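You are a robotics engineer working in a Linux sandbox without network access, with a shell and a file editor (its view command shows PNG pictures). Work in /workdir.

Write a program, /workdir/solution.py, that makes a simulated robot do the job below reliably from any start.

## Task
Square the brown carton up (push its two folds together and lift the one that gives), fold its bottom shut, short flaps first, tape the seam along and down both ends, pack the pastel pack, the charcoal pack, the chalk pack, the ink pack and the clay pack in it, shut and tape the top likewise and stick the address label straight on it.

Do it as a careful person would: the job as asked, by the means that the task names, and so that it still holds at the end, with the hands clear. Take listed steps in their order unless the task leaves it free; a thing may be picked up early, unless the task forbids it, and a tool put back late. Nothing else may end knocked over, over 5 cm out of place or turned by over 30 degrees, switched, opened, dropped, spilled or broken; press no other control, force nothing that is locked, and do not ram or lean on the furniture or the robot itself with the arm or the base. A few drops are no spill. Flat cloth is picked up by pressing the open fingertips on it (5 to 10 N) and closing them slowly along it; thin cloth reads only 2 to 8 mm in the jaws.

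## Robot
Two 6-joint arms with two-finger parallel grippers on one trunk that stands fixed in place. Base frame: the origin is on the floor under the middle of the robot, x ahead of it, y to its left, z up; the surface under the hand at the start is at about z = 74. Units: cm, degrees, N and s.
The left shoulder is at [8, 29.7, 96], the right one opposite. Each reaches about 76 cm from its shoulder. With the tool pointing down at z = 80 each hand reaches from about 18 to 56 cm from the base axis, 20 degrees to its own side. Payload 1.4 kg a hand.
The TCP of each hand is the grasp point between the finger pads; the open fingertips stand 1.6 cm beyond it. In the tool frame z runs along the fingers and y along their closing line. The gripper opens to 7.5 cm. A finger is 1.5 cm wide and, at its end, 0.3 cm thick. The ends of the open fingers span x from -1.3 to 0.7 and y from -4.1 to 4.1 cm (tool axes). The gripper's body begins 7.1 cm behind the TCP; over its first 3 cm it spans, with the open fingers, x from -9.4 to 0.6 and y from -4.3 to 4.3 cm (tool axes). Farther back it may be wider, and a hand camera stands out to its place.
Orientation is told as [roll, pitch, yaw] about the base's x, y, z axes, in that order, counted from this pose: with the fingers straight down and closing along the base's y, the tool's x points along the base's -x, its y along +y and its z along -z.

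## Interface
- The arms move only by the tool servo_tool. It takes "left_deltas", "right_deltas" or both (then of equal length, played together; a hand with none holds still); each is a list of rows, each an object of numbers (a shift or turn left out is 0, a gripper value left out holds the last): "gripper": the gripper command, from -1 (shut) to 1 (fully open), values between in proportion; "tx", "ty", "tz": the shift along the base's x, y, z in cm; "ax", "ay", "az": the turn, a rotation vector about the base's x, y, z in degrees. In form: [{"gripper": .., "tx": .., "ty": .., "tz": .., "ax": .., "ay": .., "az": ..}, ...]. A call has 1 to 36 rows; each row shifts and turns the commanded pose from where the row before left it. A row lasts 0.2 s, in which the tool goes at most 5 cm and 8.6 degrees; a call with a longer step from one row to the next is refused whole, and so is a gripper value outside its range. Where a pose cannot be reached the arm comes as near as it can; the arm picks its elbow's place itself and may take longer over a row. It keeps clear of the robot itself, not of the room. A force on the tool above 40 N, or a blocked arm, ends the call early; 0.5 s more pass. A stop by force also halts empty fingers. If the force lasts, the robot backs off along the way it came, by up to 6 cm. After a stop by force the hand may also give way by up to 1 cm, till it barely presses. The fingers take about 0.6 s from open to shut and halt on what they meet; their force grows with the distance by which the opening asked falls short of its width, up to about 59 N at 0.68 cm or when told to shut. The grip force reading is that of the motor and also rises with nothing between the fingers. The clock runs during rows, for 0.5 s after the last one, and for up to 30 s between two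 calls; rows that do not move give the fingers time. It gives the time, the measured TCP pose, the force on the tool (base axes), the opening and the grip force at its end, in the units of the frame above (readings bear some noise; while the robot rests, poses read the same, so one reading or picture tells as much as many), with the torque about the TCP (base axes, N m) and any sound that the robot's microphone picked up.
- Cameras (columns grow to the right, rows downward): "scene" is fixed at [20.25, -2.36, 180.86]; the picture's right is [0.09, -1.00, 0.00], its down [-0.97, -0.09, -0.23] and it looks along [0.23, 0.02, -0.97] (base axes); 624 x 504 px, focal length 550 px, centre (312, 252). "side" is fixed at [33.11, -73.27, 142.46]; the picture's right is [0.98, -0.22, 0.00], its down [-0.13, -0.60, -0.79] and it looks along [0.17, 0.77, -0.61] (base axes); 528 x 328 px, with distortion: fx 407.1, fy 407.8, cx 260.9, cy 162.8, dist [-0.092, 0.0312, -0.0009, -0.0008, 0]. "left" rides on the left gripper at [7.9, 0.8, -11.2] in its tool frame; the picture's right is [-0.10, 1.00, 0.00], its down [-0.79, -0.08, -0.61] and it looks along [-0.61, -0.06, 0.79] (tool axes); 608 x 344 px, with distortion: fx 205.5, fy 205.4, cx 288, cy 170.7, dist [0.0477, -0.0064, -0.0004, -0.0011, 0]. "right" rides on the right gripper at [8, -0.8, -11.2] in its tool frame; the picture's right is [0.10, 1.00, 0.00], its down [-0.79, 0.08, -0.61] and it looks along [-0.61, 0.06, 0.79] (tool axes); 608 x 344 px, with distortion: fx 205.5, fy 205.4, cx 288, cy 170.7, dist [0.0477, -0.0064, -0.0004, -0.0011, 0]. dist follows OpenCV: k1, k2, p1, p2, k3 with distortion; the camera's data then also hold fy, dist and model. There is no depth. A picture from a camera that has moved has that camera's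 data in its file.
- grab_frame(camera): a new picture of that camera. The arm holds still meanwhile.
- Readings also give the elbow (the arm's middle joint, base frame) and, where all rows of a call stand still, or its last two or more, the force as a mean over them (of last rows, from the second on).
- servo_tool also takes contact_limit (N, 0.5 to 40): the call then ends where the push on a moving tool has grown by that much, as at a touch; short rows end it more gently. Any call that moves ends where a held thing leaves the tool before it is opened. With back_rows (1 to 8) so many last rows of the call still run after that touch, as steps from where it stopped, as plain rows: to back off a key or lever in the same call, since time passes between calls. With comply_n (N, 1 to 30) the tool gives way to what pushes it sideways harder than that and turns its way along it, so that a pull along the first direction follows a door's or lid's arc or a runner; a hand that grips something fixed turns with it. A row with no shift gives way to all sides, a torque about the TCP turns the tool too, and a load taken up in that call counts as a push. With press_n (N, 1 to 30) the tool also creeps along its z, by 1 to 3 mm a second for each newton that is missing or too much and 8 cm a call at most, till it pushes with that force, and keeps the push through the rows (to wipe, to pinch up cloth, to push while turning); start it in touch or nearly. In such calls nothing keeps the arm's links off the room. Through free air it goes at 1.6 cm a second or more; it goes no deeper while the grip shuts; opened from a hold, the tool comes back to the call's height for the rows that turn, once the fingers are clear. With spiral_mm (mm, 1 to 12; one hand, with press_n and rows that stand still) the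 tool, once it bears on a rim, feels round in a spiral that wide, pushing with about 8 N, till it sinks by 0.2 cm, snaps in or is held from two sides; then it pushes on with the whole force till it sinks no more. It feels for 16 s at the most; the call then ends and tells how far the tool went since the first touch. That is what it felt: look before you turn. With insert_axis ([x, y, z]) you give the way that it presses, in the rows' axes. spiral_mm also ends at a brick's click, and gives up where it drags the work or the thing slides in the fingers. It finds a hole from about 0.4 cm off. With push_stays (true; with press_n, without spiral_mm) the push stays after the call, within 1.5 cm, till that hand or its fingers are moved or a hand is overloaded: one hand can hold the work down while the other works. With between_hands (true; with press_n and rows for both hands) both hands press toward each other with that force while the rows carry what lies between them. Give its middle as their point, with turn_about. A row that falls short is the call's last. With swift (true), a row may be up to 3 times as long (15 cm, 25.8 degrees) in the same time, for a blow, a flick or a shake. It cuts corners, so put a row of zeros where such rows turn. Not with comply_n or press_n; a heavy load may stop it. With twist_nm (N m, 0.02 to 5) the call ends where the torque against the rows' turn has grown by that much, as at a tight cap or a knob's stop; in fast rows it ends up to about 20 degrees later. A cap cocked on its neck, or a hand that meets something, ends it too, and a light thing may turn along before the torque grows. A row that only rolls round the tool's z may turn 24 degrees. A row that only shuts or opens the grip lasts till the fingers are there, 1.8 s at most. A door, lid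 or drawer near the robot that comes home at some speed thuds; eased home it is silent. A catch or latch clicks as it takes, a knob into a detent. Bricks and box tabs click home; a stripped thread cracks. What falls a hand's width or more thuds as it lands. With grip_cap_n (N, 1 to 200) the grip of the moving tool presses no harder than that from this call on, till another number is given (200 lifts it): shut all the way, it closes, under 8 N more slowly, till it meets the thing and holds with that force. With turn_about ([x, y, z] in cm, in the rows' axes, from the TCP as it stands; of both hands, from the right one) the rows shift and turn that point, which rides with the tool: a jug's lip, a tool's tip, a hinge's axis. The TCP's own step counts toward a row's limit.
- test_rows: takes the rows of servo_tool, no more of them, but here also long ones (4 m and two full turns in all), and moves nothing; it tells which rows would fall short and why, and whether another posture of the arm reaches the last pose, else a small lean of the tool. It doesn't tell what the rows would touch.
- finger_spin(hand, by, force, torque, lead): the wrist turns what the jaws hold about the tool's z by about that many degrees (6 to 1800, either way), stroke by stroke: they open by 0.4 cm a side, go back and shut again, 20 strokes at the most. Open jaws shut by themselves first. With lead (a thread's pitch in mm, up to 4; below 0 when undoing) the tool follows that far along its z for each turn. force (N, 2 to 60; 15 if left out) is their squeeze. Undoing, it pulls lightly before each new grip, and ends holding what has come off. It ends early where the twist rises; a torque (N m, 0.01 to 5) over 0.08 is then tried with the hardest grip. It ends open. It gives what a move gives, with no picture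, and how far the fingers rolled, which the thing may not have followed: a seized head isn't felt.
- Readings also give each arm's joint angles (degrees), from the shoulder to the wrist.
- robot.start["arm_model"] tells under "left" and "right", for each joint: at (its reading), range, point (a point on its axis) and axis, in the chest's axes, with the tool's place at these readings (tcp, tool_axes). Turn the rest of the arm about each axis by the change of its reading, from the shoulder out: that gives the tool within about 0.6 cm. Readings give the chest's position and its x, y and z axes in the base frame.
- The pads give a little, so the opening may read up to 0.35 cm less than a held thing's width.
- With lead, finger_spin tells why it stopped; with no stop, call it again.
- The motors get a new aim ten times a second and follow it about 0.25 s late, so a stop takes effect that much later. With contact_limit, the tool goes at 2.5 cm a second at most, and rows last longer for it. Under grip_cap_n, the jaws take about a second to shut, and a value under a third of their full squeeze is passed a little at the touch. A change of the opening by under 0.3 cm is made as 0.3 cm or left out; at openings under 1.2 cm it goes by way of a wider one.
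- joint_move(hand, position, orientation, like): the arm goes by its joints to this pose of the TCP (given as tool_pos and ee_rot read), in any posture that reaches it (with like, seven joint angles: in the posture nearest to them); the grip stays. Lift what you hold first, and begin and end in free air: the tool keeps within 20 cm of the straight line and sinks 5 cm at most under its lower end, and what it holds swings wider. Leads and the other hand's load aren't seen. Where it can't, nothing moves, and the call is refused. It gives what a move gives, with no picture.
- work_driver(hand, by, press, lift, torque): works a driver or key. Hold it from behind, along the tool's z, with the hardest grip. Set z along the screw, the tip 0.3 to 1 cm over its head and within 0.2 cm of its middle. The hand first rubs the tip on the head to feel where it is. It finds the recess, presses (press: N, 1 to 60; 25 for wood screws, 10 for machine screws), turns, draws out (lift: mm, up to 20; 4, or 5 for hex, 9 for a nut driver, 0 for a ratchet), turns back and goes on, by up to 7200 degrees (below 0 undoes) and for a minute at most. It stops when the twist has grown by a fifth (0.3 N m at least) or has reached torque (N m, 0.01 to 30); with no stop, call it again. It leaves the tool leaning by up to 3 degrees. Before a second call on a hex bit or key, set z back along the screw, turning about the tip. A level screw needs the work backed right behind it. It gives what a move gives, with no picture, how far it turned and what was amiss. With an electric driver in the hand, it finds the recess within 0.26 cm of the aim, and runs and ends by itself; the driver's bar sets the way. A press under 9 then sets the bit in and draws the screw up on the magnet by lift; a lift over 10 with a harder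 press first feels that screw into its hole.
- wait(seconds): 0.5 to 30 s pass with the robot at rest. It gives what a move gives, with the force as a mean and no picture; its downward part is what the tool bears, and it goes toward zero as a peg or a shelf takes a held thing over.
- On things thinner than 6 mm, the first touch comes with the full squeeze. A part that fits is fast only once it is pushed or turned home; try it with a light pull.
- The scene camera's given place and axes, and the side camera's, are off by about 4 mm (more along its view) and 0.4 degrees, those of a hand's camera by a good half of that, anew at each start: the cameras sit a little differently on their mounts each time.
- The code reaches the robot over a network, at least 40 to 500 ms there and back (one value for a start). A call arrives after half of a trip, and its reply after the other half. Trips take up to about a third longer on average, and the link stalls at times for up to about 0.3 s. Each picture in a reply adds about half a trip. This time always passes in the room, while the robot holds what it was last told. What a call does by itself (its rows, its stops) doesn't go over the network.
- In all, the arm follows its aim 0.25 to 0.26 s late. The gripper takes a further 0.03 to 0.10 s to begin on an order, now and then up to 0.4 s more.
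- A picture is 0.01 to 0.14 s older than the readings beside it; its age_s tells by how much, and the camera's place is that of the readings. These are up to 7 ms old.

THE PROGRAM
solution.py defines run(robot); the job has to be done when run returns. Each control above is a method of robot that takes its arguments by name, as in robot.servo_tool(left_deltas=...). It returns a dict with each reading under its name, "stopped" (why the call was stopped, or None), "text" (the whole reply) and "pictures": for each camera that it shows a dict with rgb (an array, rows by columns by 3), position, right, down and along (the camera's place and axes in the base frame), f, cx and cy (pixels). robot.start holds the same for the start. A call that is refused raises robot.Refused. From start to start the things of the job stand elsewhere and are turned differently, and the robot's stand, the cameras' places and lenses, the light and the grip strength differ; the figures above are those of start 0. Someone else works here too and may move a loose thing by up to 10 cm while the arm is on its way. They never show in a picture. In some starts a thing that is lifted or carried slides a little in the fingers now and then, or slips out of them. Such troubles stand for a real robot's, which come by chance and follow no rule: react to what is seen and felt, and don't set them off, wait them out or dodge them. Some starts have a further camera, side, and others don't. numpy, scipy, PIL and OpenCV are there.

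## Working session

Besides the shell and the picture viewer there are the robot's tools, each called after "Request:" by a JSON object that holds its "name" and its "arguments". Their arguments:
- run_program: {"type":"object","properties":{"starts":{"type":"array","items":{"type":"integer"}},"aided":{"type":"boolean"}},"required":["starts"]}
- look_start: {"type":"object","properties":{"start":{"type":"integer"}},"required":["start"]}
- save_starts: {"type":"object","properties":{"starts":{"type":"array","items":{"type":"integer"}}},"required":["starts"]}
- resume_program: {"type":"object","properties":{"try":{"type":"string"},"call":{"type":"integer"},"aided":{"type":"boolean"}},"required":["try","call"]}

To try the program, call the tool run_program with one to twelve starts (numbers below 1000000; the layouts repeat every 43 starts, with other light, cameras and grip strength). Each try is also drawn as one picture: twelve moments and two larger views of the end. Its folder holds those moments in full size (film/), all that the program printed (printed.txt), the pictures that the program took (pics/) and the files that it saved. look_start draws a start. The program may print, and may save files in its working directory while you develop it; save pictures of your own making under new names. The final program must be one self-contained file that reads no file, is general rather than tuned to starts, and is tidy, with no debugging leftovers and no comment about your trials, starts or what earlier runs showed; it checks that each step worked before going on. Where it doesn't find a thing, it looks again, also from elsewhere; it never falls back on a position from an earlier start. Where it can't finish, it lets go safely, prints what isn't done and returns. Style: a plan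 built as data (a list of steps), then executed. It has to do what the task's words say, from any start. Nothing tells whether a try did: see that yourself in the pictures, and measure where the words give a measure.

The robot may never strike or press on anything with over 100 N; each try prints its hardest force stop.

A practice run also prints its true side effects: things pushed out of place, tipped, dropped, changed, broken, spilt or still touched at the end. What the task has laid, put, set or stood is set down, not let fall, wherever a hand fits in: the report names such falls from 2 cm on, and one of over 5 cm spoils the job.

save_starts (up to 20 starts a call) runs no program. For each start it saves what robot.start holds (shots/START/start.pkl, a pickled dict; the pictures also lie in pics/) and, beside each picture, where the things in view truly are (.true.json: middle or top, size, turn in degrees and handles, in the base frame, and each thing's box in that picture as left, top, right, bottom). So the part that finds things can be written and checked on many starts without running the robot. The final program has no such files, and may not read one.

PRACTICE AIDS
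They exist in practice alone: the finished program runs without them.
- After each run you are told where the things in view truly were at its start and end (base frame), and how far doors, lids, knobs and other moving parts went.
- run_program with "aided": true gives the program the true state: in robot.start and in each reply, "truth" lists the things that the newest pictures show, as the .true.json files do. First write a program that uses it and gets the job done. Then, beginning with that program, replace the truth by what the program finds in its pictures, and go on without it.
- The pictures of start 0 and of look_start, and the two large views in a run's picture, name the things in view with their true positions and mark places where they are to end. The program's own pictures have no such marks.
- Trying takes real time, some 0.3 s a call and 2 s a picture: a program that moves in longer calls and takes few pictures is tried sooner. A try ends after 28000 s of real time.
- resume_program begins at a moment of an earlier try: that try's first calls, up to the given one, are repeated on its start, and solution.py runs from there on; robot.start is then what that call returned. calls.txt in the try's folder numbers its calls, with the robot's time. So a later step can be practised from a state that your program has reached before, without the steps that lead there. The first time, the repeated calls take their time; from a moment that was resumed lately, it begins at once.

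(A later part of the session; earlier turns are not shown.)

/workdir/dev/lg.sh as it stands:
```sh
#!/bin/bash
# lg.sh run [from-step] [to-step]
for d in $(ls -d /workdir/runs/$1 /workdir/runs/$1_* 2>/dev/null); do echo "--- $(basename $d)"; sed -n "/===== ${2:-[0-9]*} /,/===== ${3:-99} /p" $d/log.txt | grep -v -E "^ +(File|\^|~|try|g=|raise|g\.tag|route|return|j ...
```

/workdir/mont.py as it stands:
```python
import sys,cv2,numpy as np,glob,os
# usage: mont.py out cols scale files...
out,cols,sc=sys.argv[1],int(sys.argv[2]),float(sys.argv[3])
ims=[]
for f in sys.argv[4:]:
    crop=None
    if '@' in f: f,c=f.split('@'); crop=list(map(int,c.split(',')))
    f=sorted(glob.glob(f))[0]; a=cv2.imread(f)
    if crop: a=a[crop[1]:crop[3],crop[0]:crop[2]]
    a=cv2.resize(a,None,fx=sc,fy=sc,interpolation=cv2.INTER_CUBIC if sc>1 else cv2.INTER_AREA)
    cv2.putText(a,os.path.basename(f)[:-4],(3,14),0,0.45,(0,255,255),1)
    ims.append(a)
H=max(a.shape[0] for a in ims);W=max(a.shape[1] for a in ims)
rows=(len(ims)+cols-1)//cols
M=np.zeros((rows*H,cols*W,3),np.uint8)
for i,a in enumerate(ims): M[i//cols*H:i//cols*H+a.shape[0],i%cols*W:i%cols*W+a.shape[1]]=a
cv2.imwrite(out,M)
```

View /workdir/v/m.png

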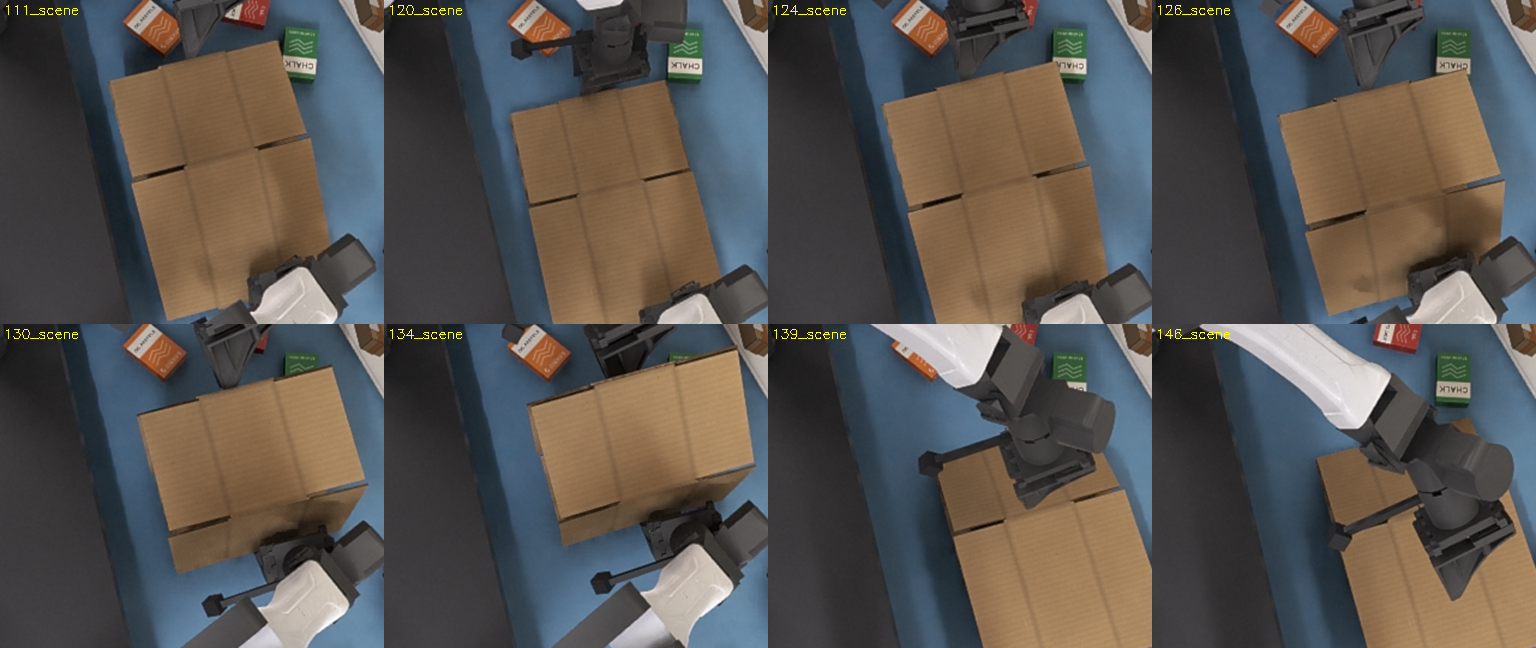

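```bash
cd /workdir; cat parts/p7*
```

```text
# ---------------------------------------------------------------- the tape gun; a grasp is the hand's pose in the gun's axes

PLAIN = (vec(1.5, 0, -0.8), DOWN)
REVERSED = (vec(5, 0, -0.8), turn(Y, -25) @ np.diag([1.0, -1.0, -1.0]))
USUAL_SWAY, LEG_CONTRAST, SEAM_CONTRAST = 1.2, 0.17, 0.07
GUN_BALLS = np.array([(*ROLL, 5.5), (23.3, -3, 1.3, 1.8), (23.3, -3, -1.3, 1.8), (19.5, 0, 0, 2.7)] + [(x, 0, 0, 1.5) for x in (-5, -2, 1, 4)])


def gun_grip(place, grasp, up=0):
    return compose((at_height(place, GUN_Z + up), turn(Z, place[2])), grasp)


def in_hand(grasp, points):
    return (points - grasp[0]) @ grasp[1]


def carrying(pose, grasp, weight=4.5, force=0 * Z):
    """The aim that makes up for the gun's weight and pushes its roller with a force."""
    loads = ((GUN_WEIGHT_AT, weight * Z), (ROLLER, force))
    q = sum(inverse("right", *pushing("right", pose, in_hand(grasp, spot), load))[0] for spot, load in loads) - inverse("right", *pose)[0]
    return forward("right", np.clip(q, JOINT_LOW + 1, JOINT_HIGH - 1))[:2]


def gun_room(job, place, grasp):
    return job.room("right", [gun_grip(place, grasp, up) for up in (0, 8)], 6, ("table", "gun"))


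def take_gun(job, grasp):
    for _ in range(3):
        known = job.places["gun"]
        job.travel("right", gun_grip(known, grasp, 6), width=6, hold=2)
        if not job.seek(job.view("right"), "gun"):
            job.seek(job.view(), "gun")
        if norm((job.places["gun"] - known)[:2]) < 2.5:
            break
    over, pose = (gun_grip(job.places["gun"], grasp, up) for up in (4, 0))
    if margin("right", over, pose) < 0:
        over, pose = (gun_grip((*job.places["gun"][:2], known[2]), grasp, up) for up in (4, 0))
    job.line("right", over, hold=1)
    job.settle("right", over[0], 0.3, 1)
    job.shift("right", -4 * Z, speed=1.5, hold=1)
    job.settle("right", pose[0], 0.25)
    job.grip("right", 0, grip_cap_n=200)
    dbg(job, "gun taken", job.width("right"), "truth")
    if not 1.7 < job.width("right") < 2.7:
        raise Failed("the fingers missed the gun's handle")
    job.forget("gun")
    job.places.setdefault("gun home", job.places["gun"])
    job.grasp = grasp
    job.hold("right", "gun", np.c_[in_hand(grasp, GUN_BALLS[:, :3]), GUN_BALLS[:, 3]])
    job.line("right", *[carrying(shifted(pose, up * Z), grasp) for up in (2.5, 7)], speed=1.5)
    dbg(job, "lifted", "gun")


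def put_gun(job, place):
    job.travel("right", carrying(gun_grip(place, job.grasp, 7), job.grasp))
    job.line("right", carrying(gun_grip(place, job.grasp, 2.5), job.grasp), speed=1.5)
    job.line("right", gun_grip(place, job.grasp, 0.2), speed=0.6, hold=1)
    job.grip("right", 6)
    job.hold("right", None)
    job.note("gun", place)
    job.line("right", gun_grip(place, job.grasp, 7))


def choose_gun_place(job):
    """A place beside the work where the gun lies turned so far that the hand can take it either way round."""
    def cost(place):
        centres = on(place, GUN_BALLS[:, :3], GUN_Z)
        gap = min((block_distance(job.solids[name], centres) - GUN_BALLS[:, 3]).min() for name in ("cloth", "feeder"))
        gap = min(gap, (norm(centres[:, :2] - job.work) - GUN_BALLS[:, 3]).min() - 16, centres[0, 0] - job.front - 4, place[0] - job.front,
                  *[(block_distance(solid, centres) - GUN_BALLS[:, 3]).min() - 2.5 for solid in in_the_way])
        return 0.1 * norm((place - job.places["gun"]) * (1, 1, 0.3)) + 3 * max(0, 3 - gap)

    def strain(place):
        rooms = [gun_room(job, place, grasp) for grasp in (PLAIN, REVERSED)]
        return sum(0.5 * max(0, 14 - joints) + 3 * max(0, 1.5 - gap) for joints, gap in rooms)

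    flat = choose_flat_place(job, "gun")
    in_the_way = (job.solids["carton"], standing(flat, (37.5, 25, 1.2)), standing(flat, (41, 14, 6)), block(lying_spot(job) - 6 * Y, (12.5, 12, 16)))
    return cheapest([vec(x, y, yaw) for x in range(20, 54, 2) for y in range(-52, -24, 2) for yaw in range(25, 95, 7)], cost, strain)


def fetch_gun(job, grasp):
    """Takes the gun. Where it lies wrongly for this grasp, it is first laid at its rest with the other one."""
    place, spare = job.find("gun"), PLAIN if grasp is REVERSED else REVERSED
    if gun_room(job, place, grasp)[0] < 0 < gun_room(job, place, spare)[0]:
        take_gun(job, spare)
        put_gun(job, job.places["gun rest"])
    take_gun(job, grasp)


def turn_gun(job):
    """Lays the gun so that the hand can take it the way that taping needs."""
    job.places["gun rest"] = choose_gun_place(job)
    fetch_gun(job, PLAIN)
    put_gun(job, job.places["gun rest"])


def return_gun(job):
    home = job.places["gun home"]
    fetch_gun(job, PLAIN)
    put_gun(job, home)
    job.park("right")
    error = job.find("gun") - home
    if norm(error[:2]) > 3 or abs(wrap(error[2])) > 15:
        raise Failed("the gun is not back at its place")


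def seam_pose(job, up, s=7.8):
    along = axes(job.places["carton"])[0]
    return placing(FACE, at_height(job.places["carton"], job.crease + LID + up) + s * along, frame(-sin(40) * along - cos(40) * Z, along))


def hold_seam(job):
    """Presses both long flaps flat with the open fingers of the left hand."""
    for _ in range(3):
        job.travel("left", seam_pose(job, 8), width=OPEN, hold=1)
        if not job.moved("carton"):
            break
    if astray(job.places["carton"][:3], vec(*job.work, TAPING_YAW)) > 2.2:
        raise Failed("the carton has been moved")
    job.line("left", seam_pose(job, 4.5), hold=1)
    job.settle("left", seam_pose(job, 4.5)[0])
    correction = 0 * Z
    for up, force, width in ((3, 5, OPEN), (2, 9, OPEN), (1, 13, OPEN), (0.3, 17, OPEN), (0, 17, 6.2), (0, 17, 5)):
        job.line("left", pushing("left", shifted(seam_pose(job, up), correction), FACE, -force * Z), width=width, speed=1)
        error = job.pose("left")[0] - seam_pose(job, up)[0]
        correction -= 0.6 * error * (1, 1, 0)
        dbg(job, "seam", error @ np.array([*axes(job.places["carton"]), Z]).T, "truth")
        if norm(error[:2]) > 2.5 or error[2] < -2:
            raise Failed("the fingers slid off the long flaps")
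    gap = on(job.places["carton"], [(s, b, LID) for s in (-3.4, 0) for b in (-4.5, 4.5)], job.crease)
    brown, count = job.view().share([gap], "brown")
    dbg(job, "lid", 100 * brown, count)
    if error[2] > 1.5 or min(job.flaps.values()) < 90 and count > 200 and brown < 0.7:
        raise Failed("a long flap stayed open", back=2)


class Roller:
    """Guides the gun's roller in the plane of the seam: s along it from the carton's middle, up from the lid.

    The gun swivels between the fingers, so the scene camera tells how far it sways out of that plane.
    """

    def __init__(self, job):
        self.job, self.aside, self.sways = job, USUAL_SWAY, []
        self.origin = at_height(job.places["carton"], job.crease + LID)
        self.along, self.across = axes(job.places["carton"])

    def aim(self, s, up, tilt, ahead=0, lift=0):
        point = self.origin + s * self.along + up * Z + self.aside * self.across
        gun = placing(ROLLER, point, frame(-self.across, -cos(tilt) * self.along - sin(tilt) * Z))
        return carrying(compose(gun, REVERSED), REVERSED, 2.5, ahead * self.along + lift * Z)

    def go(self, *steps, speed=0.8):
        """Goes through steps of (s, up, the gun's tilt, force ahead, force up), and tells where the roller is."""
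        self.job.line("right", *[self.aim(*step) for step in steps], speed=speed, spin=4)
        at = self.job.spot("right", in_hand(REVERSED, ROLLER)) - self.origin
        sway = find_sway(View(self.job.picture("scene")), compose(self.job.pose("right"), undo(REVERSED)))
        self.sways += [] if sway is None else [sway]
        dbg(self.job, "roller", vec(*steps[-1]), vec(at @ self.along, at[2], at @ self.across - (sway or 0)), self.aside, sway, "roller")
        self.aside = np.clip(np.median(self.sways[-3:] or USUAL_SWAY) + 0.6 * (self.aside - at @ self.across), -4, 4)
        return at @ self.along, at[2]


def tape_up_first_end(job, roller):
    job.travel("right", roller.aim(-17.5, -2.5, 70), hold=2)
    low = -9.2 - roller.go((-17, -2.5, 70))[1]
    job.sounds = ""
    for tries_left in (2, 1, 0):
        roller.go((-16.5, -2.5, 70), (-16, low, 70))
        wall, up = roller.go((-12.6, low, 70, 3), (-12.6, low, 70, 7))
        for height in np.arange(up + 2, 5, 1.2):
            s, up = roller.go((wall, height, 70, 6 if up < -2.5 else 3.5, 3))
            if s > wall + 1 or tries_left and up > -2 and "rip" not in job.sounds:
                break
        if s > wall + 1:
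            break
    roller.go((wall + 2.2, 1.2, 68, 0, -1), (wall + 2.2, 1.2, 68, 0, -5))
    for s in np.linspace(wall + 2.2, -4.5, 4)[1:]:
        if roller.go((s, 1.2, 66, 0.5, -5))[0] < s - 3:
            raise Failed("the roller did not get over the first edge")


def anchor_pose(job, up, aside=4.2):
    return placing(TIP, on(job.places["carton"], (-3, -aside, 0.4 + up), job.crease + LID), leaning(268, 62, -60))


def tape_down_second_end(job, roller):
    job.line("left", seam_pose(job, 0.3), seam_pose(job, 3, 10), seam_pose(job, 4, 15), speed=1.5)
    job.shift("left", vec(3, 14, 0))
    for s in (-1, 2.5, 6):
        roller.go((s, 1.2, 60 - 2 * s, 0.5, -5))
    job.travel("left", anchor_pose(job, 3), width=0, hold=1)
    job.settle("left", anchor_pose(job, 3)[0], 0.3, 1)
    job.line("left", anchor_pose(job, 0), pushing("left", anchor_pose(job, 0), TIP, -18 * Z), speed=0.9)
    edge, level = roller.go((7, 1.2, 38, 0, -5))
    for goal in np.arange(7.8, 17, 0.8):
        s, up = roller.go((goal, 1.2, 38, 0, -5))
        if up < level - 1:
            break
        edge = s
    for up in (-0.7, 0, 0.7):
        if roller.go((edge + 1.6, level + up, 38))[1] > level - 2.8:
            break
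    for up, force in ((-2.1, 4), (-2.1, 9), (-3.5, 10), (-5.2, 10), (-6.8, 10)):
        if roller.go((edge + 0.9, level + up, 38, -force))[1] > level - 0.8:
            raise Failed("the roller slipped back over the edge")
    roller.go((edge + 0.9, -5.5, 55, -7))
    roller.go((edge + 2.5, -5, 57))
    dbg(job, "cut", "truth")
    job.line("left", anchor_pose(job, 0), anchor_pose(job, 3, 7.5), speed=2)
    dbg(job, "anchor off", "truth")
    job.travel("left", ASIDE)
    dbg(job, "aside", "truth")
    roller.go((edge + 3, 4, 50), (edge - 3, 8, 45), speed=2)
    dbg(job, "gun off", "truth")


def tape(job):
    steer(job, TAPING_YAW)
    fetch_gun(job, REVERSED)
    job.find("carton")
    hold_seam(job)
    flaps, job.flaps = job.flaps, dict.fromkeys(FLAPS, 90)
    job.note("carton", job.places["carton"])
    job.moved("carton")
    roller = Roller(job)
    try:
        tape_up_first_end(job, roller)
    except Failed:
        job.flaps = flaps
        raise
    tape_down_second_end(job, roller)
    put_gun(job, job.places["gun rest"])
    job.find("carton")


def contrast(view, centre, along, across):
    """How much more orange, and how much glossier, a spot is than the card on both sides of it; nothing is known of a hidden spot."""
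    tones = []
    for aside in (0, -5, 5):
        seen = view.outline([centre + aside * across + np.array([(0.6 * a * along + b * across) for a in (-1, 1) for b in (-1, 1)])]) > 0
        seen &= view.colours != HIDDEN
        tones.append(np.log(np.median(view.rgb[seen], 0) + 4) if seen.sum() > 5 else np.full(3, np.nan))
    red, _, blue = tones[0] - (tones[1] + tones[2]) / 2
    return red - blue, red


def tape_leg(job, hand):
    """The contrasts down a hand's end of the carton, seen with that hand's camera."""
    place = job.places["carton"]
    along, across = axes(place)
    job.travel(hand, Clamp(job, job.crease + 2, 56, 0, 0).pose(hand, place, 4), width=0, hold=1)
    view, edge = job.view(hand), at_height(place, job.crease + LID) + SIDE[hand] * HALF_LONG * along
    dbg(job, hand, vec(*[100 * max(contrast(view, edge - down * Z, Z, across)) for down in range(1, 10)]).round())
    return vec(*[contrast(view, edge - down * Z, Z, across) for down in (1.5, 2.6, 3.7)])


def check_tape(job, yaw):
    """Turns the carton to the hands, and looks down both its ends and along the seam."""
    steer(job, yaw)
    bare = {f"{hand} end": tape_leg(job, hand).max(1) < LEG_CONTRAST for hand in SIDE}
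    view, (along, across), top = job.view(), axes(job.places["carton"]), at_height(job.places["carton"], job.crease + LID)
    bare["seam"] = np.max([contrast(view, top + s * along, along, across) for s in range(-9, 10, 2)], 1) < SEAM_CONTRAST
    dbg(job, "tape", 100 * np.max([contrast(view, top + s * along, along, across) for s in range(-9, 10, 2)], 1))
    for name, spots in bare.items():
        if spots.any():
            raise Failed(f"the tape does not cover the {name}", back=1)
```

```bash
cd /workdir; W=170 dev/lg.sh 124_start2 10 14 | head -150
```

```text
--- 124_start2
===== 10 fold the bottom's far long flap
[175 t310] seek carton [40.1 0.3 105.8 90.4] err [-0.4 -0.5 0.8] lb99 rb99
[178 t318] seek carton [40.1 0.3 106. 92.9] err [-0.4 -0.5 1. ] lb99 rb99
[184 t326] seek carton [41.3 1.7 149.1 94.2] err [-0.5 -0.6 1.1] lb99 rb99
[184 t326] steer 50.0 False 10 [40.5 0. 153. ] [40.5 0. 153. ] [41.3 1.7 149.1] 
[186 t329] seek carton [41.5 1.9 150. 93.4] err [-0.6 -0.5 1. ] lb99 rb99
[188 t334] seek carton [41.6 1.7 150. 92. ] err [-0.5 -0.6 1. ] lb99 rb99
[195 t349] far 23 23 6.1 -0.5 8.3 0.0 -0.2 | c [41.9 2.1 86.8] yaw 152 fb23 lb99 rb99
[197 t351] far 33 37 5.7 0.1 8.7 -0.2 -0.2 | c [41.6 2.1 86.6] yaw 152 bt4 fb39 lb99 rb99
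[199 t352] far 47 49 5.5 0.2 8.5 -0.3 -0.2 | c [41.6 2.1 86.6] yaw 152 bt4 fb53 lb99 rb99
[201 t354] far 59 62 5.4 0.2 8.7 -0.4 -0.2 | c [41.6 2.2 86.6] yaw 152 bt3 fb67 lb99 rb99
[203 t355] far 72 83 5.0 0.9 8.6 -0.5 -0.2 | c [41.6 2.2 86.6] yaw 152 bt3 fb89 lb99 rb99
[205 t356] far 93 86 4.4 -0.1 7.7 -0.4 -0.1 | c [41.7 2.3 86.6] yaw 152 fb91 lb99 rb99
[207 t358] far 94 86 4.4 -0.2 8.9 -0.1 -0.2 | c [41.7 2.3 86.6] yaw 152 fb91 lb99 rb99
[209 t359] far 94 87 4.2 -0.2 10.2 0.1 -0.2 | c [41.7 2.3 86.6] yaw 152 fb91 lb99 rb99
[211 t360] far 94 88 4.3 -0.1 11.4 0.3 -0.1 | c [41.7 2.3 86.6] yaw 152 fb91 lb99 rb99
[214 t368] bent [88.5 4.4 -0.2] | c [41.7 2.3 86.6] yaw 152 fb91 lb99 rb99
===== 11 fold the bottom's near long flap
[216 t371] seek carton [41. 1.9 152.8 94.7] err [-0.6 -0.3 nan] fb53 lb99 rb99
[218 t374] seek carton [41. 1.8 153.7 95.9] err [-0.7 -0.5 1.7] fb53 lb99 rb99
[225 t384] near 23 15 5.1 -0.5 8.3 0.0 -0.1 | c [41.6 2. 86.6] yaw 157 bb20 fb54 lb99 rb99
[227 t385] near 25 21 5.2 -0.5 9.6 0.2 -0.1 | c [41.6 2. 86.6] yaw 157 bb26 fb54 lb99 rb99
[229 t386] near 31 31 5.1 -0.5 10.5 0.3 0.0 | c [41.6 2. 86.6] yaw 157 bb35 fb53 lb99 rb99
[231 t388] near 41 43 5.0 -0.6 10.9 0.4 0.1 | c [41.6 2. 86.6] yaw 157 bb47 fb53 lb99 rb99
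[233 t389] near 53 56 4.9 -0.6 10.9 0.4 0.1 | c [41.6 2. 86.6] yaw 157 bb57 fb53 lb99 rb99
[235 t391] near 66 69 4.8 -0.7 11.0 0.5 0.0 | c [41.6 2. 86.6] yaw 157 bb69 fb53 lb99 rb99
[237 t393] near 79 88 4.8 -0.7 10.9 0.5 -0.0 | c [41.6 1.9 86.6] yaw 157 bb88 fb53 lb99 rb99
[240 t400] bent [91.7 4.9 -0.7] | c [41.6 1.9 86.6] yaw 157 fb53 lb99 rb99
===== 12 tape the bottom
[242 t403] seek carton [41.1 1.8 156.7 90.4] err [-0.7 -0.4 -0.3] bb53 fb53 lb99 rb99
[243 t403] seek gun [25.6 -46.3 55.1] err [-0.4 -0.5 1.1]
[245 t409] seek gun [24. -46.3 53.6] err [-2. -0.5 -0.4]
[252 t417] gun taken 2.2 | c [41.7 2.2 86.6] yaw 157 bb53 fb53 lb99 rb99
[254 t420] lifted | handle [2. -0.9 -0.1] centre-handle [9.3 1.8 0.5]
[255 t420] seek carton [41.1 1.8 156.7 90.4] err [-0.6 -0.4 -0.3] bb53 fb53 lb99 rb99
[257 t424] seek carton [40.8 1.6 156.5 87.2] err [-1. -0.6 -0.5] bb53 fb53 lb99 rb99
[262 t430] seam [0.6 0.3 -0.2] | c [41.8 2.2 86.6] yaw 157 bb63 fb60 lb99 rb99
[264 t431] seam [0.7 0.3 -0.3] | c [41.8 2.2 86.6] yaw 157 bb76 fb71 lb99
[266 t433] seam [0.6 0.2 -0.4] | c [41.7 2.2 86.6] yaw 157 bb91 fb87 lb99
[268 t434] seam [0.7 0.2 -0.3] | c [41.6 2. 86.6] yaw 157 bb91 bt3 fb88 lb99
[270 t436] seam [0.6 -0.2 -0. ] | c [41.6 2. 86.6] yaw 157 bb91 lb99 rb99
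[272 t437] seam [0.4 -0.3 -0.1] | c [41.6 2.2 86.6] yaw 157 bb91 fb91 lb99 rb99
[273 t437] lid 100.0 624 
[274 t437] seek carton [41.1 1.5 156.2 88.9] err [-0.6 -0.7 -0.8] bb91 fb91 lb99 rb99
[278 t446] roller [-17. -2.5 70. ] [-15.3 -4.2 -2.6] 1.2 1.9 | true [-14.8 -4.9 -2.7 74.2] F [-1.7 -0.7 -5.1]
[281 t449] roller [-16. -5. 70.] [-14.9 -5.9 -0.6] 3.1 2.0 | true [-14.6 -6.6 -0.2 72.7] F [0.6 -0.5 -2.7]
[284 t453] roller [-12.6 -5. 70. 7. ] [-12.9 -7.3 0.1] 3.0 1.8 | true [-13.4 -8.3 -0.6 71.5] F [14.2 -1.7 -3.6]
[287 t455] roller [-12.9 -5.3 70. 6. 3. ] [-12.9 -6.3 -0.4] 2.5 2.3 | true [-13.1 -7.3 -0.6 71.5] F [10.1 -0.4 -4.1]
[290 t457] roller [-12.9 -4.1 70. 6. 3. ] [-12.9 -6.2 -0.3] 2.3 2.2 | true [-12.9 -7.2 -0.7 72. ] F [5.4 -3.1 -6.8]
[293 t459] roller [-12.9 -2.9 70. 6. 3. ] [-12.7 -4.9 -0.2] 2.5 2.1 | true [-12.8 -6. -0.5 72.2] F [5.9 -2.2 -7.4]
[296 t461] roller [-12.9 -1.7 70. 6. 3. ] [-12.5 -3.6 -0.1] 2.6 2.3 | true [-12.7 -4.6 -0.3 71.5] F [4.7 -2.9 -5.9]
 SOUND [297] heard: rip
[299 t463] roller [-12.9 -0.5 70. 6. 3. ] [-12.3 -2.4 0.1] 2.5 2.3 | true [-12.3 -3.2 0.4 72.1] F [5. -2.4 -7.1]
[302 t465] roller [-12.9 0.7 70. 3.5 3. ] [-12.6 -0.3 0.2] 2.3 2.5 | true [-12.3 -1.5 0.8 71.3] F [2.7 -1.6 -7.1]
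[305 t467] roller [-12.9 1.9 70. 3.5 3. ] [-12.3 1.5 0.5] 2.1 2.6 | true [-11.9 0.6 1.6 71.5] F [0.8 -1.4 -5. ]
[308 t469] roller [-12.9 3.1 70. 3.5 3. ] [-10. 2.3 0.4] 1.9 2.8 | true [-9.3 1.2 1.7 74.4] F [-0.6 -0.3 -4.3]
 SOUND [309] heard: snap, rip
[311 t473] roller [-10.7 1.2 68. 0. -5. ] [-10. 1.9 0.4] 1.8 2.4 | true [-9.8 1.2 0.9 69. ] F [1.5 1.2 6. ]
 SOUND [312] heard: rip
[314 t475] roller [-8.6 1.2 66. 0.5 -5. ] [-9. 1.9 -0.3] 2.0 3.1 | true [-9. 1.1 0.9 65.8] F [2. 0.9 5.1]
[317 t477] roller [-6.6 1.2 66. 0.5 -5. ] [-7.4 1.9 0.5] 2.4 2.5 | true [-7.5 1.2 1. 64.6] F [3.6 1.6 4.5]
 SOUND [318] heard: rip
[320 t479] roller [-4.5 1.2 66. 0.5 -5. ] [-5.5 1.9 0.5] 2.1 2.3 | true [-5.7 1.2 0.8 63.8] F [2.9 1.4 4.3]
 SOUND [323] heard: rip, rip
[325 t487] roller [-1. 1.2 62. 0.5 -5. ] [-1.6 1.9 1.2] 2.1 1.7 | true [-2. 1.3 0.8 60.1] F [2. 1.4 3.4]
 SOUND [326] heard: rip
[328 t490] roller [2.5 1.2 55. 0.5 -5. ] [2.7 1.9 1. ] 1.8 1.7 | true [2.2 1.1 0.7 54.5] F [1.6 1.3 4.9]
 SOUND [329] heard: rip
[331 t493] roller [6. 1.2 48. 0.5 -5. ] [6.2 1.9 0.5] 1.2 1.5 | true [5.6 1.1 0.2 47. ] F [0.6 1.6 5. ]
[337 t504] roller [7. 1.2 38. 0. -5. ] [7.3 1.7 -0.1] 1.1 1.6 | true [6.7 1.1 -0.3 38. ] F [0.5 -0.6 3.8]
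[340 t506] roller [7.8 1.2 38. 0. -5. ] [7.5 1.7 -0.3] 1.4 1.6 | true [6.9 1. -0.6 36.8] F [1.5 -1.1 2.8]
[343 t508] roller [8.6 1.2 38. 0. -5. ] [7.7 1.7 -0.6] 1.6 1.8 | true [7. 1.1 -0.7 35.6] F [0.5 -3.4 2.1]
 SOUND [344] heard: rip
[346 t510] roller [9.4 1.2 38. 0. -5. ] [8.2 1.7 -0.4] 1.9 1.6 | true [7.5 1.1 -0.6 34.9] F [1. -2.7 1.3]
[349 t512] roller [10.2 1.2 38. 0. -5. ] [9. 1.7 -0.6] 2.0 1.9 | true [8.2 1.1 -0.5 34. ] F [1.2 -3. 1.3]
 SOUND [350] heard: rip
[352 t514] roller [11. 1.2 38. 0. -5. ] [9.7 1.7 -0.5] 2.2 1.9 | true [9. 1. -0.4 34. ] F [0.4 -3.4 1.7]
[355 t516] roller [11.8 1.2 38. 0. -5. ] [10.4 1.7 -0.8] 2.4 2.3 | true [9.7 1. -0.3 34. ] F [1. -2.7 0.9]
[358 t518] roller [12.6 1.2 38. 0. -5. ] [11.2 1.7 -0.6] 2.4 2.2 | true [10.5 1.2 -0.4 34. ] F [1.2 -3.5 0.5]
[361 t520] roller [13.4 1.2 38. 0. -5. ] [14.5 -2.1 -0.3] 2.7 2.0 | true [14.4 -3.4 0.3 40.1] F [0. -0.1 -4. ]
[364 t522] roller [12.8 1. 38. ] [13.9 -1.3 0.3] 2.8 1.9 | true [13.7 -2.5 0.9 38.1] F [0.1 1.8 -4.6]
[367 t524] roller [12.8 1.7 38. ] [13.8 -0.7 0.2] 2.4 2.0 | true [13.7 -1.9 1. 38.2] F [-0.4 1.1 -4.8]
[370 t526] roller [12.1 -0.4 38. -4. ] [12.5 -1.5 -0.2] 2.0 1.7 | true [12.7 -2.8 0.2 37.5] F [-4.4 5.4 -3.3]
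 SOUND [371] heard: rip
[373 t529] roller [12.1 -0.4 38. -9. ] [12.2 -1.7 -0.3] 2.2 1.5 | true [12.1 -2.7 0.3 37.5] F [-8. 4.4 -2.7]
[376 t531] roller [12.1 -1.8 38. -10. ] [11.6 -2.1 -0.1] 2.4 1.2 | true [12.7 -3.1 0.3 37.5] F [-8.7 4.5 -3.1]
 SOUND [377] heard: rip
[379 t533] roller [12.1 -3.5 38. -10. ] [11.6 -3.2 -0.3] 2.2 1.4 | true [12.6 -4.1 0.4 37.3] F [-8.3 3.2 -1.1]
[382 t535] roller [12.1 -5.1 38. -10. ] [11.6 -4.7 -0.3] 2.1 1.4 | true [12.6 -5.6 0.4 37.3] F [-7.5 3.2 -1.3]
 SOUND [383] heard: snap
[385 t538] roller [12.1 -5.5 55. -7. ] [10.7 -5. 0.3] 2.0 1.4 | true [12.9 -6.2 0.5 51.4] F [-7.2 4. -3.2]
[388 t541] roller [13.7 -5. 57. ] [13.3 -6.9 -1.3] 1.6 1.8 | true [15.4 -8.4 -0.9 57.5] F [0.9 -0.5 -6.5]
[389 t541] cut | c [43.2 1.6 86.6] yaw 160 fb91 lb99 rb99
[391 t544] anchor off | c [44.3 4.6 88.6] yaw 160 fb91 lb99 rb99
[393 t547] aside | c [44.4 14.3 88.2] yaw 36 fb91 lb99 rb99
[396 t550] roller [8.2 8. 45. ] [9.4 4.9 0.5] 2.0 1.1 | true [-7.2 12.5 4.5 131. ] F [-0.8 -0.3 -5.6]
[397 t550] gun off | c [44.4 14.3 88.2] yaw 36 fb91 lb99 rb99
[403 t565] seek carton [44. 13.5 214.3 87.4] 
===== 13 check the bottom's tape
[404 t565] seek carton [44. 13.4 214.5 88. ] 
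[407 t574] seek carton [44.2 13.3 215.4 88.5] err [-0.3 -1. -0.6] fb91 lb99 rb99
[413 t585] seek carton [42.4 4.8 144.8 86.4] err [-0.4 -0.6 -3.2] fb91 lb99 rb99
[413 t585] steer 42 True 10 [41.9 5.4 139.8] [41.9 5.4 139.8] [42.4 4.8 144.8] 
[415 t587] seek carton [42.1 5.2 138.7 87. ] err [-0.4 -0.7 -3.3] fb91 lb99 rb99
[415 t587] steer 42 True 10 [41.9 5.4 139.8] [41.5 5.8 135.7] [42.1 5.2 138.7] 
[417 t590] seek carton [42.1 5.4 141.1 88.7] err [-0.5 -0.5 -1.9] lb99 rb98
[420 t601] seek carton [42. 5.3 141. 88. ] err [-0.6 -0.5 -2. ] lb99 rb98
[425 t610] seek carton [45. 0.3 88.7 87.2] err [-0.5 -0.4 nan] lb98 rb98
[425 t610] steer 50.0 False 10 [40.5 0. 90. ] [40.5 0. 90. ] [45. 0.3 88.7] 
[427 t612] seek carton [44.9 0.2 89.4 87.8] err [-0.6 -0.5 nan] lb98 rb98
[430 t620] seek carton [44.9 0.2 89.4 87.8] err [-0.6 -0.5 nan] lb98 rb98
[436 t628] seek carton [41.4 -0. 91.3 88.9] err [-0.4 -0.5 nan] lb98 rb98
[436 t628] steer 42 False 10 [40.5 0. 90. ] [40.5 0. 90. ] [41.4 -0. 91.3] 
[438 t630] seek carton [41.4 0. 91.3 89. ] err [-0.4 -0.5 nan] lb98 rb98
[440 t634] left [52. 49. 50. 50. 54. 5. 1. 2. 4.] 
[442 t637] right [2. 48. 61. 13. 12. 11. 8. 8. 8.] 
[443 t637] tape [56.5 56.3 56.7 57.7 58.2 56.4 58.6 57.8 58.6 54.6] 
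TROUBLE [443] Failed check_tape:271
Could not check the bottom's tape: the tape does not cover the right end
===== 12 tape the bottom
[449 t651] seek carton [41.3 -0.1 91. 87.8] err [-0.5 -0.6 -1. ] lb98 rb98
[452 t661] seek carton [41.4 -0.1 91.1 88.7] err [-0.4 -0.6 -0.9] lb98 rb98
[458 t670] seek carton [42. 2.5 149. 87.4] err [-0.6 -0.6 -2. ] lb98 rb98
[458 t670] steer 50.0 False 10 [40.5 0. 153. ] [40.5 0. 153. ] [42. 2.5 149. ] 
[460 t673] seek carton [42.2 3.2 153.1 88.9] err [-0.5 -0.5 -0.9] lb98 rb98
[463 t683] seek carton [42.3 3.1 152.5 88.7] err [-0.5 -0.6 -1.5] lb98 rb98
[469 t690] seek carton [41. 0.4 156.6 89.1] err [-0.5 -0.5 -1.4] lb98 rb98
[469 t690] steer 42 True 10 [40.5 0. 153. ] [40.5 0. 153. ] [41. 0.4 156.6] 
[471 t692] seek carton [40.3 -0.1 153.6 88.8] err [-0.6 -0.5 -1.4] lb98 rb98
[471 t692] steer 42 True 10 [40.5 0. 153. ] [40.1 -0.3 150.1] [40.3 -0.1 153.6] 
[473 t695] seek carton [40.3 -0.2 153.5 89. ] err [-0.6 -0.5 -1.5] lb98 rb98
[474 t695] seek gun None 
[477 t703] seek gun [25.6 -46.3 55.7] err [-0.8 -0.5 -0.3]
[479 t707] seek gun [24.4 -46.2 56.8] err [-2. -0.4 0.8]
[486 t716] gun taken 2.2 | c [40.8 0.4 86.6] yaw 155 rb98
[488 t718] lifted | handle [1.8 -1.1 -0.2] centre-handle [9.3 1.8 0.5]
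[489 t718] seek carton [40.3 -0.2 154.2 88.9] err [-0.6 -0.6 -0.8] rb98
[491 t722] seek carton [40.2 -0.3 154.4 88.3] err [-0.7 -0.7 -0.6] lb98 rb98
[496 t728] seam [1.2 0.4 -1. ] | c [40.8 0.4 86.6] yaw 155 lb98 rb98
[498 t730] seam [1.6 0.5 -1.3] | c [40.8 0.4 86.6] yaw 155 lb98 rb98
[500 t731] seam [1.3 -0.2 -0.7] | c [40.6 -0.4 86.6] yaw 155 lb98 rb98
[502 t733] seam [1.3 -0.3 -0.3] | c [40.6 -0.6 86.6] yaw 155 lb98 rb98
[504 t734] seam [0.6 -0.4 -0.1] | c [41.2 -0.8 86.6] yaw 155 lb98 rb98
[506 t736] seam [-0.5 -0.2 -0.1] | c [42. -0.9 86.6] yaw 155 lb98 rb98
[507 t736] lid 50.9 519 
[508 t736] seek carton [41.3 -1.6 154.1 87.2] err [-0.7 -0.7 -0.9] lb98 rb98
[512 t745] roller [-17. -2.5 70. ] [-15.7 -4.2 -2.7] 1.2 2.0 | true [-15. -4.9 -2.7 74.3] F [0.2 -1.8 -4.2]
[515 t748] roller [-16. -5. 70.] [-14.9 -5.5 -0.6] 3.1 2.2 | true [-14.5 -6. -0.1 72.8] F [0.1 0.2 -2.8]
[518 t752] roller [-12.6 -5. 70. 7. ] [-12.9 -7. -0.2] 3.0 2.2 | true [-13.2 -7.9 -0.7 71.8] F [13.1 -1.9 -3.8]
```

```bash
cd /workdir; W=150 dev/lg.sh 124_start2 12 99 | awk '/^\[(5[2-9][0-9]|6[0-5][0-9]) /' | grep -v "roller \[[0-9]*\.[0-9]* 1.2 38" | cut -c1-140 | head -60; ls runs/124_start2/pics | grep scene.png | tr '\n' ' ' | cut -c400-1400
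```

```text
[521 t755] roller [-12.9 -5. 70. 6. 3. ] [-13.1 -6.8 -0.2] 2.8 2.2 | true [-13. -7.8 -0.8 72.3] F [8.2 -2. -5.8]
[524 t756] roller [-12.9 -3.8 70. 6. 3. ] [-13. -5.8 -0.5] 2.7 2.4 | true [-12.9 -6.7 -0.7 72. ] F [5.9 -3.1 -6.8]
[527 t758] roller [-12.9 -2.6 70. 6. 3. ] [-12.7 -4.6 -0.5] 2.7 2.5 | true [-12.6 -5.6 -0.6 72.3] F [4.6 -2.7 -6.5]
[530 t760] roller [-12.9 -1.4 70. 6. 3. ] [-12.5 -3.2 -0.6] 2.8 2.8 | true [-12.5 -4.1 -0.6 72. ] F [5. -2.7 -5.7]
[533 t762] roller [-12.9 -0.2 70. 6. 3. ] [-12.5 -1.4 0.4] 2.9 2.6 | true [-12.4 -2.4 0.6 71.7] F [4.5 -2.5 -6.6]
[536 t764] roller [-12.9 1. 70. 3.5 3. ] [-12.7 -0.1 0.4] 2.5 2.6 | true [-12.4 -1.1 0.7 71.3] F [1.9 -1.5 -6.7]
[539 t766] roller [-12.9 2.2 70. 3.5 3. ] [-12.1 1.7 0.7] 2.3 2.8 | true [-11.8 0.8 1.2 71.2] F [2.3 -1.7 -5.7]
[542 t768] roller [-12.9 3.4 70. 3.5 3. ] [-9.9 2.2 -0.1] 1.9 3.2 | true [-9.1 1.2 1. 75.2] F [-0.4 -0.5 -5.4]
[545 t772] roller [-10.7 1.2 68. 0. -5. ] [-10.2 1.8 0.2] 2.1 2.8 | true [-9.7 1.2 1. 69.2] F [1.3 0.8 3.6]
[548 t774] roller [-8.6 1.2 66. 0.5 -5. ] [-8.9 1.8 0.6] 2.3 2.5 | true [-8.8 1.1 0.9 65.7] F [2.3 -0.3 4.4]
[551 t776] roller [-6.6 1.2 66. 0.5 -5. ] [-7.5 1.8 0.7] 2.3 2.3 | true [-7.4 1.1 0.8 64.7] F [3.8 1. 3.5]
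[554 t778] roller [-4.5 1.2 66. 0.5 -5. ] [-5.6 1.9 0.1] 2.2 2.6 | true [-5.6 1.2 0.5 64.1] F [2.8 1.1 4.1]
[559 t786] roller [-1. 1.2 62. 0.5 -5. ] [-1.4 1.9 1.1] 2.2 1.7 | true [-1.7 1.2 0.6 60.5] F [2.1 0.8 4.7]
[562 t789] roller [2.5 1.2 55. 0.5 -5. ] [2.5 1.9 1.3] 1.9 1.6 | true [2.3 1. 0.7 55. ] F [2.4 1. 4.6]
[565 t792] roller [6. 1.2 48. 0.5 -5. ] [6.1 1.8 1.8] 1.1 0.2 | true [5.7 1.1 -0.4 47.5] F [1.8 2.4 3.9]
[598 t821] roller [12.7 1. 38. ] [13.5 -1.3 -0.7] 2.1 1.8 | true [13.4 -2.2 -0.4 37.3] F [-0.6 -0.1 -5.7]
[601 t822] roller [12.7 1.7 38. ] [13.2 -0.9 -0.7] 2.3 2.1 | true [13.4 -2. -0.2 37.8] F [-1.6 -1.3 -5.9]
[604 t825] roller [12. -0.4 38. -4. ] [12.4 -1. 0.4] 2.4 1.4 | true [12.7 -2.1 0.3 38.5] F [-4.4 1.8 -2.8]
[607 t827] roller [12. -0.4 38. -9. ] [12. -1.1 0. ] 2.1 1.4 | true [12.7 -2. 0.3 37.4] F [-6. 4.3 -3.1]
[610 t829] roller [12. -1.8 38. -10. ] [11.4 -2. -0.2] 1.9 1.2 | true [12.8 -2.9 0.3 38. ] F [-7.5 5.1 -2.1]
[613 t831] roller [12. -3.5 38. -10. ] [11.4 -3.2 -0.5] 1.9 1.5 | true [12.6 -4.1 0.2 37.5] F [-6.7 3.5 -1.5]
[616 t833] roller [12. -5.1 38. -10. ] [11.5 -5. -0.6] 1.9 1.5 | true [12.6 -5.9 0.2 37.5] F [-7.7 3.9 -1.8]
[619 t836] roller [12. -5.5 55. -7. ] [10.5 -5.2 0.2] 2.1 1.2 | true [12.9 -6.2 0.3 50.9] F [-8.5 2.2 -2.1]
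[622 t839] roller [13.6 -5. 57. ] [13.1 -6.9 -1. ] 1.9 1.5 | true [15.5 -8.2 -0.9 57. ] F [0.4 -1.9 -5.8]
[623 t839] cut | c [43.9 -1.5 86.6] yaw 160 fb91 lb98 rb98
[625 t843] anchor off | c [44.8 1.7 88.7] yaw 159 fb91 lb98 rb98
[627 t845] aside | c None yaw 19 fb91 lb99 rb98
[630 t848] roller [8.1 8. 45. ] [8.8 5. 0.7] 2.3 0.9 | true [10.7 4. -3.1 46.3] F [-0.2 -0.5 -7. ]
[631 t848] gun off | c None yaw 19 fb91 lb99 rb98
[637 t864] seek carton [45.3 7.4 196.8 89.1] 
[638 t864] seek carton [45.3 7.4 196.3 89.2] 
[641 t877] seek carton [44.7 8.7 201.9 88.7] err [-0.4 -0.8 -2.1] lb99 rb98
[647 t889] seek carton [53. 12.4 27.8 93. ] err [-0.2 -0.7 -1.2] lb98 rb98
[647 t889] steer 50.0 False 25 [40.5 0. 90. ] [40.5 0. 90. ] [53. 12.4 27.8] 
[649 t893] seek carton [67. 15.7 -3.6 79.4] err [0.7 -0.4 -7.6] lb98 rb98
[655 t906] seek carton [66.2 15.5 2.3 87.4] 
[657 t908] seek carton [66.1 15.5 4.3 89.8] 
ne.png 171_scene.png 177_scene.png 194_scene.png 198_scene.png 201_scene.png 207_scene.png 209_scene.png 211_scene.png 218_scene.png 220_scene.png 222_scene.png 224_scene.png 226_scene.png 228_scene.png 230_scene.png 232_scene.png 234_scene.png 237_scene.png 239_scene.png 241_scene.png 248_scene.png 250_scene.png 252_scene.png 254_scene.png 256_scene.png 258_scene.png 260_scene.png 263_scene.png 265_scene.png 266_scene.png 275_scene.png 278_scene.png 280_scene.png 285_scene.png 287_scene.png 289_scene.png 291_scene.png 293_scene.png 295_scene.png 296_scene.png 297_scene.png 300_scene.png 303_scene.png 306_scene.png 309_scene.png 312_scene.png 315_scene.png 318_scene.png 321_scene.png 324_scene.png 327_scene.png 330_scene.png 333_scene.png 336_scene.png 339_scene.png 342_scene.png 347_scene.png 350_scene.png 353_scene.png 359_scene.png 362_scene.png 365_scene.png 368_scene.png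 371_scene.png 374_scene.png 377_scene.png 380_scene.png 383_scene.png 386_scene.png 389_scene.png 392_scene.png 
```

```bash
cd /workdir; P=runs/124_start2/pics; ls $P | grep png | awk -F_ '$1>=405 && $1<=432' | tr '\n' ' '; ls runs/124_start2/*s12*png | sed -n 32,45p | tr '\n' ' '; grep -n -A3 -B3 "anchor off" runs/124_start*/log.txt | grep -E "cut|anchor off|aside" | cut -c1-120
```

```text
405_right.png 407_scene.png 408_right.png 410_scene.png 411_right.png 412_scene.png 414_scene.png 416_scene.png 418_scene.png 419_right.png 420_scene.png 426_scene.png 427_scene.png 430_scene.png runs/124_start2/p072_s12_scene.png runs/124_start2/p073_s12_scene.png runs/124_start2/p074_s12_scene.png runs/124_start2/p075_s12_scene.png runs/124_start2/p076_s12_scene.png runs/124_start2/p077_s12_scene.png runs/124_start2/p078_s12_scene.png runs/124_start2/p079_s12_scene.png runs/124_start2/p080_s12_scene.png runs/124_start2/p081_s12_scene.png runs/124_start2/p082_s12_scene.png runs/124_start2/p083_s12_scene.png runs/124_start2/p084_s12_scene.png runs/124_start2/p085_s12_scene.png runs/124_start13/log.txt-192-[375 t526] cut | c [41.4 -1.5 86.6] yaw 160 shear 88 bb90 fb91 lb99 rb95
runs/124_start13/log.txt:193:[377 t530] anchor off | c [40.6 -1.4 86.6] yaw 161 shear 88 bb90 fb91 lb99 rb95
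runs/124_start13/log.txt-194-[379 t532] aside | c [40.6 -1.4 86.6] yaw 161 shear 88 bb90 fb91 lb99 rb95
runs/124_start13/log.txt-422-[877 t1185] cut | c [40.7 -1.  79.2] yaw 156 shear 88 bb90 bt90 ft90 lt98 rt93
runs/124_start13/log.txt:423:[879 t1188] anchor off | c [40.7 -1.  79.2] yaw 156 shear 88 bb90 bt90 ft90 lt98 rt93
runs/124_start13/log.txt-424-[881 t1191] aside | c [40.7 -1.  79.2] yaw 156 shear 88 bb90 bt90 ft90 rb90 rt93
runs/124_start16/log.txt-206-[411 t605] cut | c [45.6  0.2 86.6] yaw 161 shear 90 bb91 fb91 lb98 rb100
runs/124_start16/log.txt:207:[413 t608] anchor off | c [45.4  0.3 86.6] yaw 162 shear 90 bb91 fb91 lb97 rb100
runs/124_start16/log.txt-208-[415 t611] aside | c [45.4  0.3 86.6] yaw 162 shear 90 bb91 fb91 rb100
runs/124_start2/log.txt-191-[389 t541] cut | c [43.2  1.6 86.6] yaw 160 shear 88 bb90 fb91 lb99 rb99
runs/124_start2/log.txt:192:[391 t544] anchor off | c [44.3  4.6 88.6] yaw 160 shear 88 bb90 fb91 lb99 rb99
runs/124_start2/log.txt-193-[393 t547] aside | c [44.4 14.3 88.2] yaw 36 shear 88 bb90 fb91 lb99 rb99
runs/124_start2/log.txt-297-[623 t839] cut | c [43.9 -1.5 86.6] yaw 160 shear 88 bb90 fb91 lb98 rb98
runs/124_start2/log.txt:298:[625 t843] anchor off | c [44.8  1.7 88.7] yaw 159 shear 88 bb90 fb91 lb98 rb98
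runs/124_start2/log.txt-299-[627 t845] aside | c None yaw 19 shear 88 bb90 fb91 lb99 rb98
runs/124_start3/log.txt-255-[550 t955] cut | c [41.2  0.6 86.6] yaw 165 shear 88 bb90 fb90 ft3 lb96 rb99
runs/124_start3/log.txt:256:[552 t960] anchor off | c [40.3  0.7 86.6] yaw 165 shear 88 bb90 fb90 lb96 rb99
runs/124_start3/log.txt-257-[554 t964] aside | c [40.3  0.7 86.6] yaw 165 shear 88 bb90 fb90 rb99
runs/124_start3/log.txt-357-[808 t1348] cut | c [42.9 -0.5 86.6] yaw 159 shear 88 bb90 fb90 lb96 rb99
runs/124_start3/log.txt:358:[810 t1353] anchor off | c [43.7  2.  89. ] yaw 159 shear 88 bb90 fb90 lb96 rb99
runs/124_start3/log.txt-359-[812 t1356] aside | c [44.   5.4 86.6] yaw 171 shear 88 bb90 fb90 rb99
runs/124_start8/log.txt-188-[374 t518] cut | c [41.2  0.9 86.6] yaw 153 shear 91 bb91 fb91 lb99 rb96
runs/124_start8/log.txt:189:[376 t521] anchor off | c [43.   3.2 89.1] yaw 153 shear 91 bb91 fb91 lb99 rb96
runs/124_start8/log.txt-190-[378 t523] aside | c [42.   5.6 86.6] yaw 156 shear 91 bb91 fb91 rb96
runs/124_start8/log.txt-402-[845 t1136] cut | c [40.7 -0.1 79.2] yaw 154 shear 91 bb90 bt91 ft91 lt101 rt102
runs/124_start8/log.txt:403:[847 t1139] anchor off | c [40.7 -0.1 79.2] yaw 154 shear 91 bb90 bt91 ft91 lt101 rt102
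runs/124_start8/log.txt-404-[849 t1142] aside | c [40.7 -0.1 79.2] yaw 154 shear 91 bb90 bt91 ft91 lt101 rt102
```

```bash
cd /workdir; P=runs/124_start2/pics; python3 mont.py v/m.png 3 1.7 $(for n in 359 386 404 412 414 416; do ls $P/${n}_scene.png >/dev/null 2>&1 && echo $P/${n}_scene.png@170,130,450,370; done)
```

```text
(no output)
```

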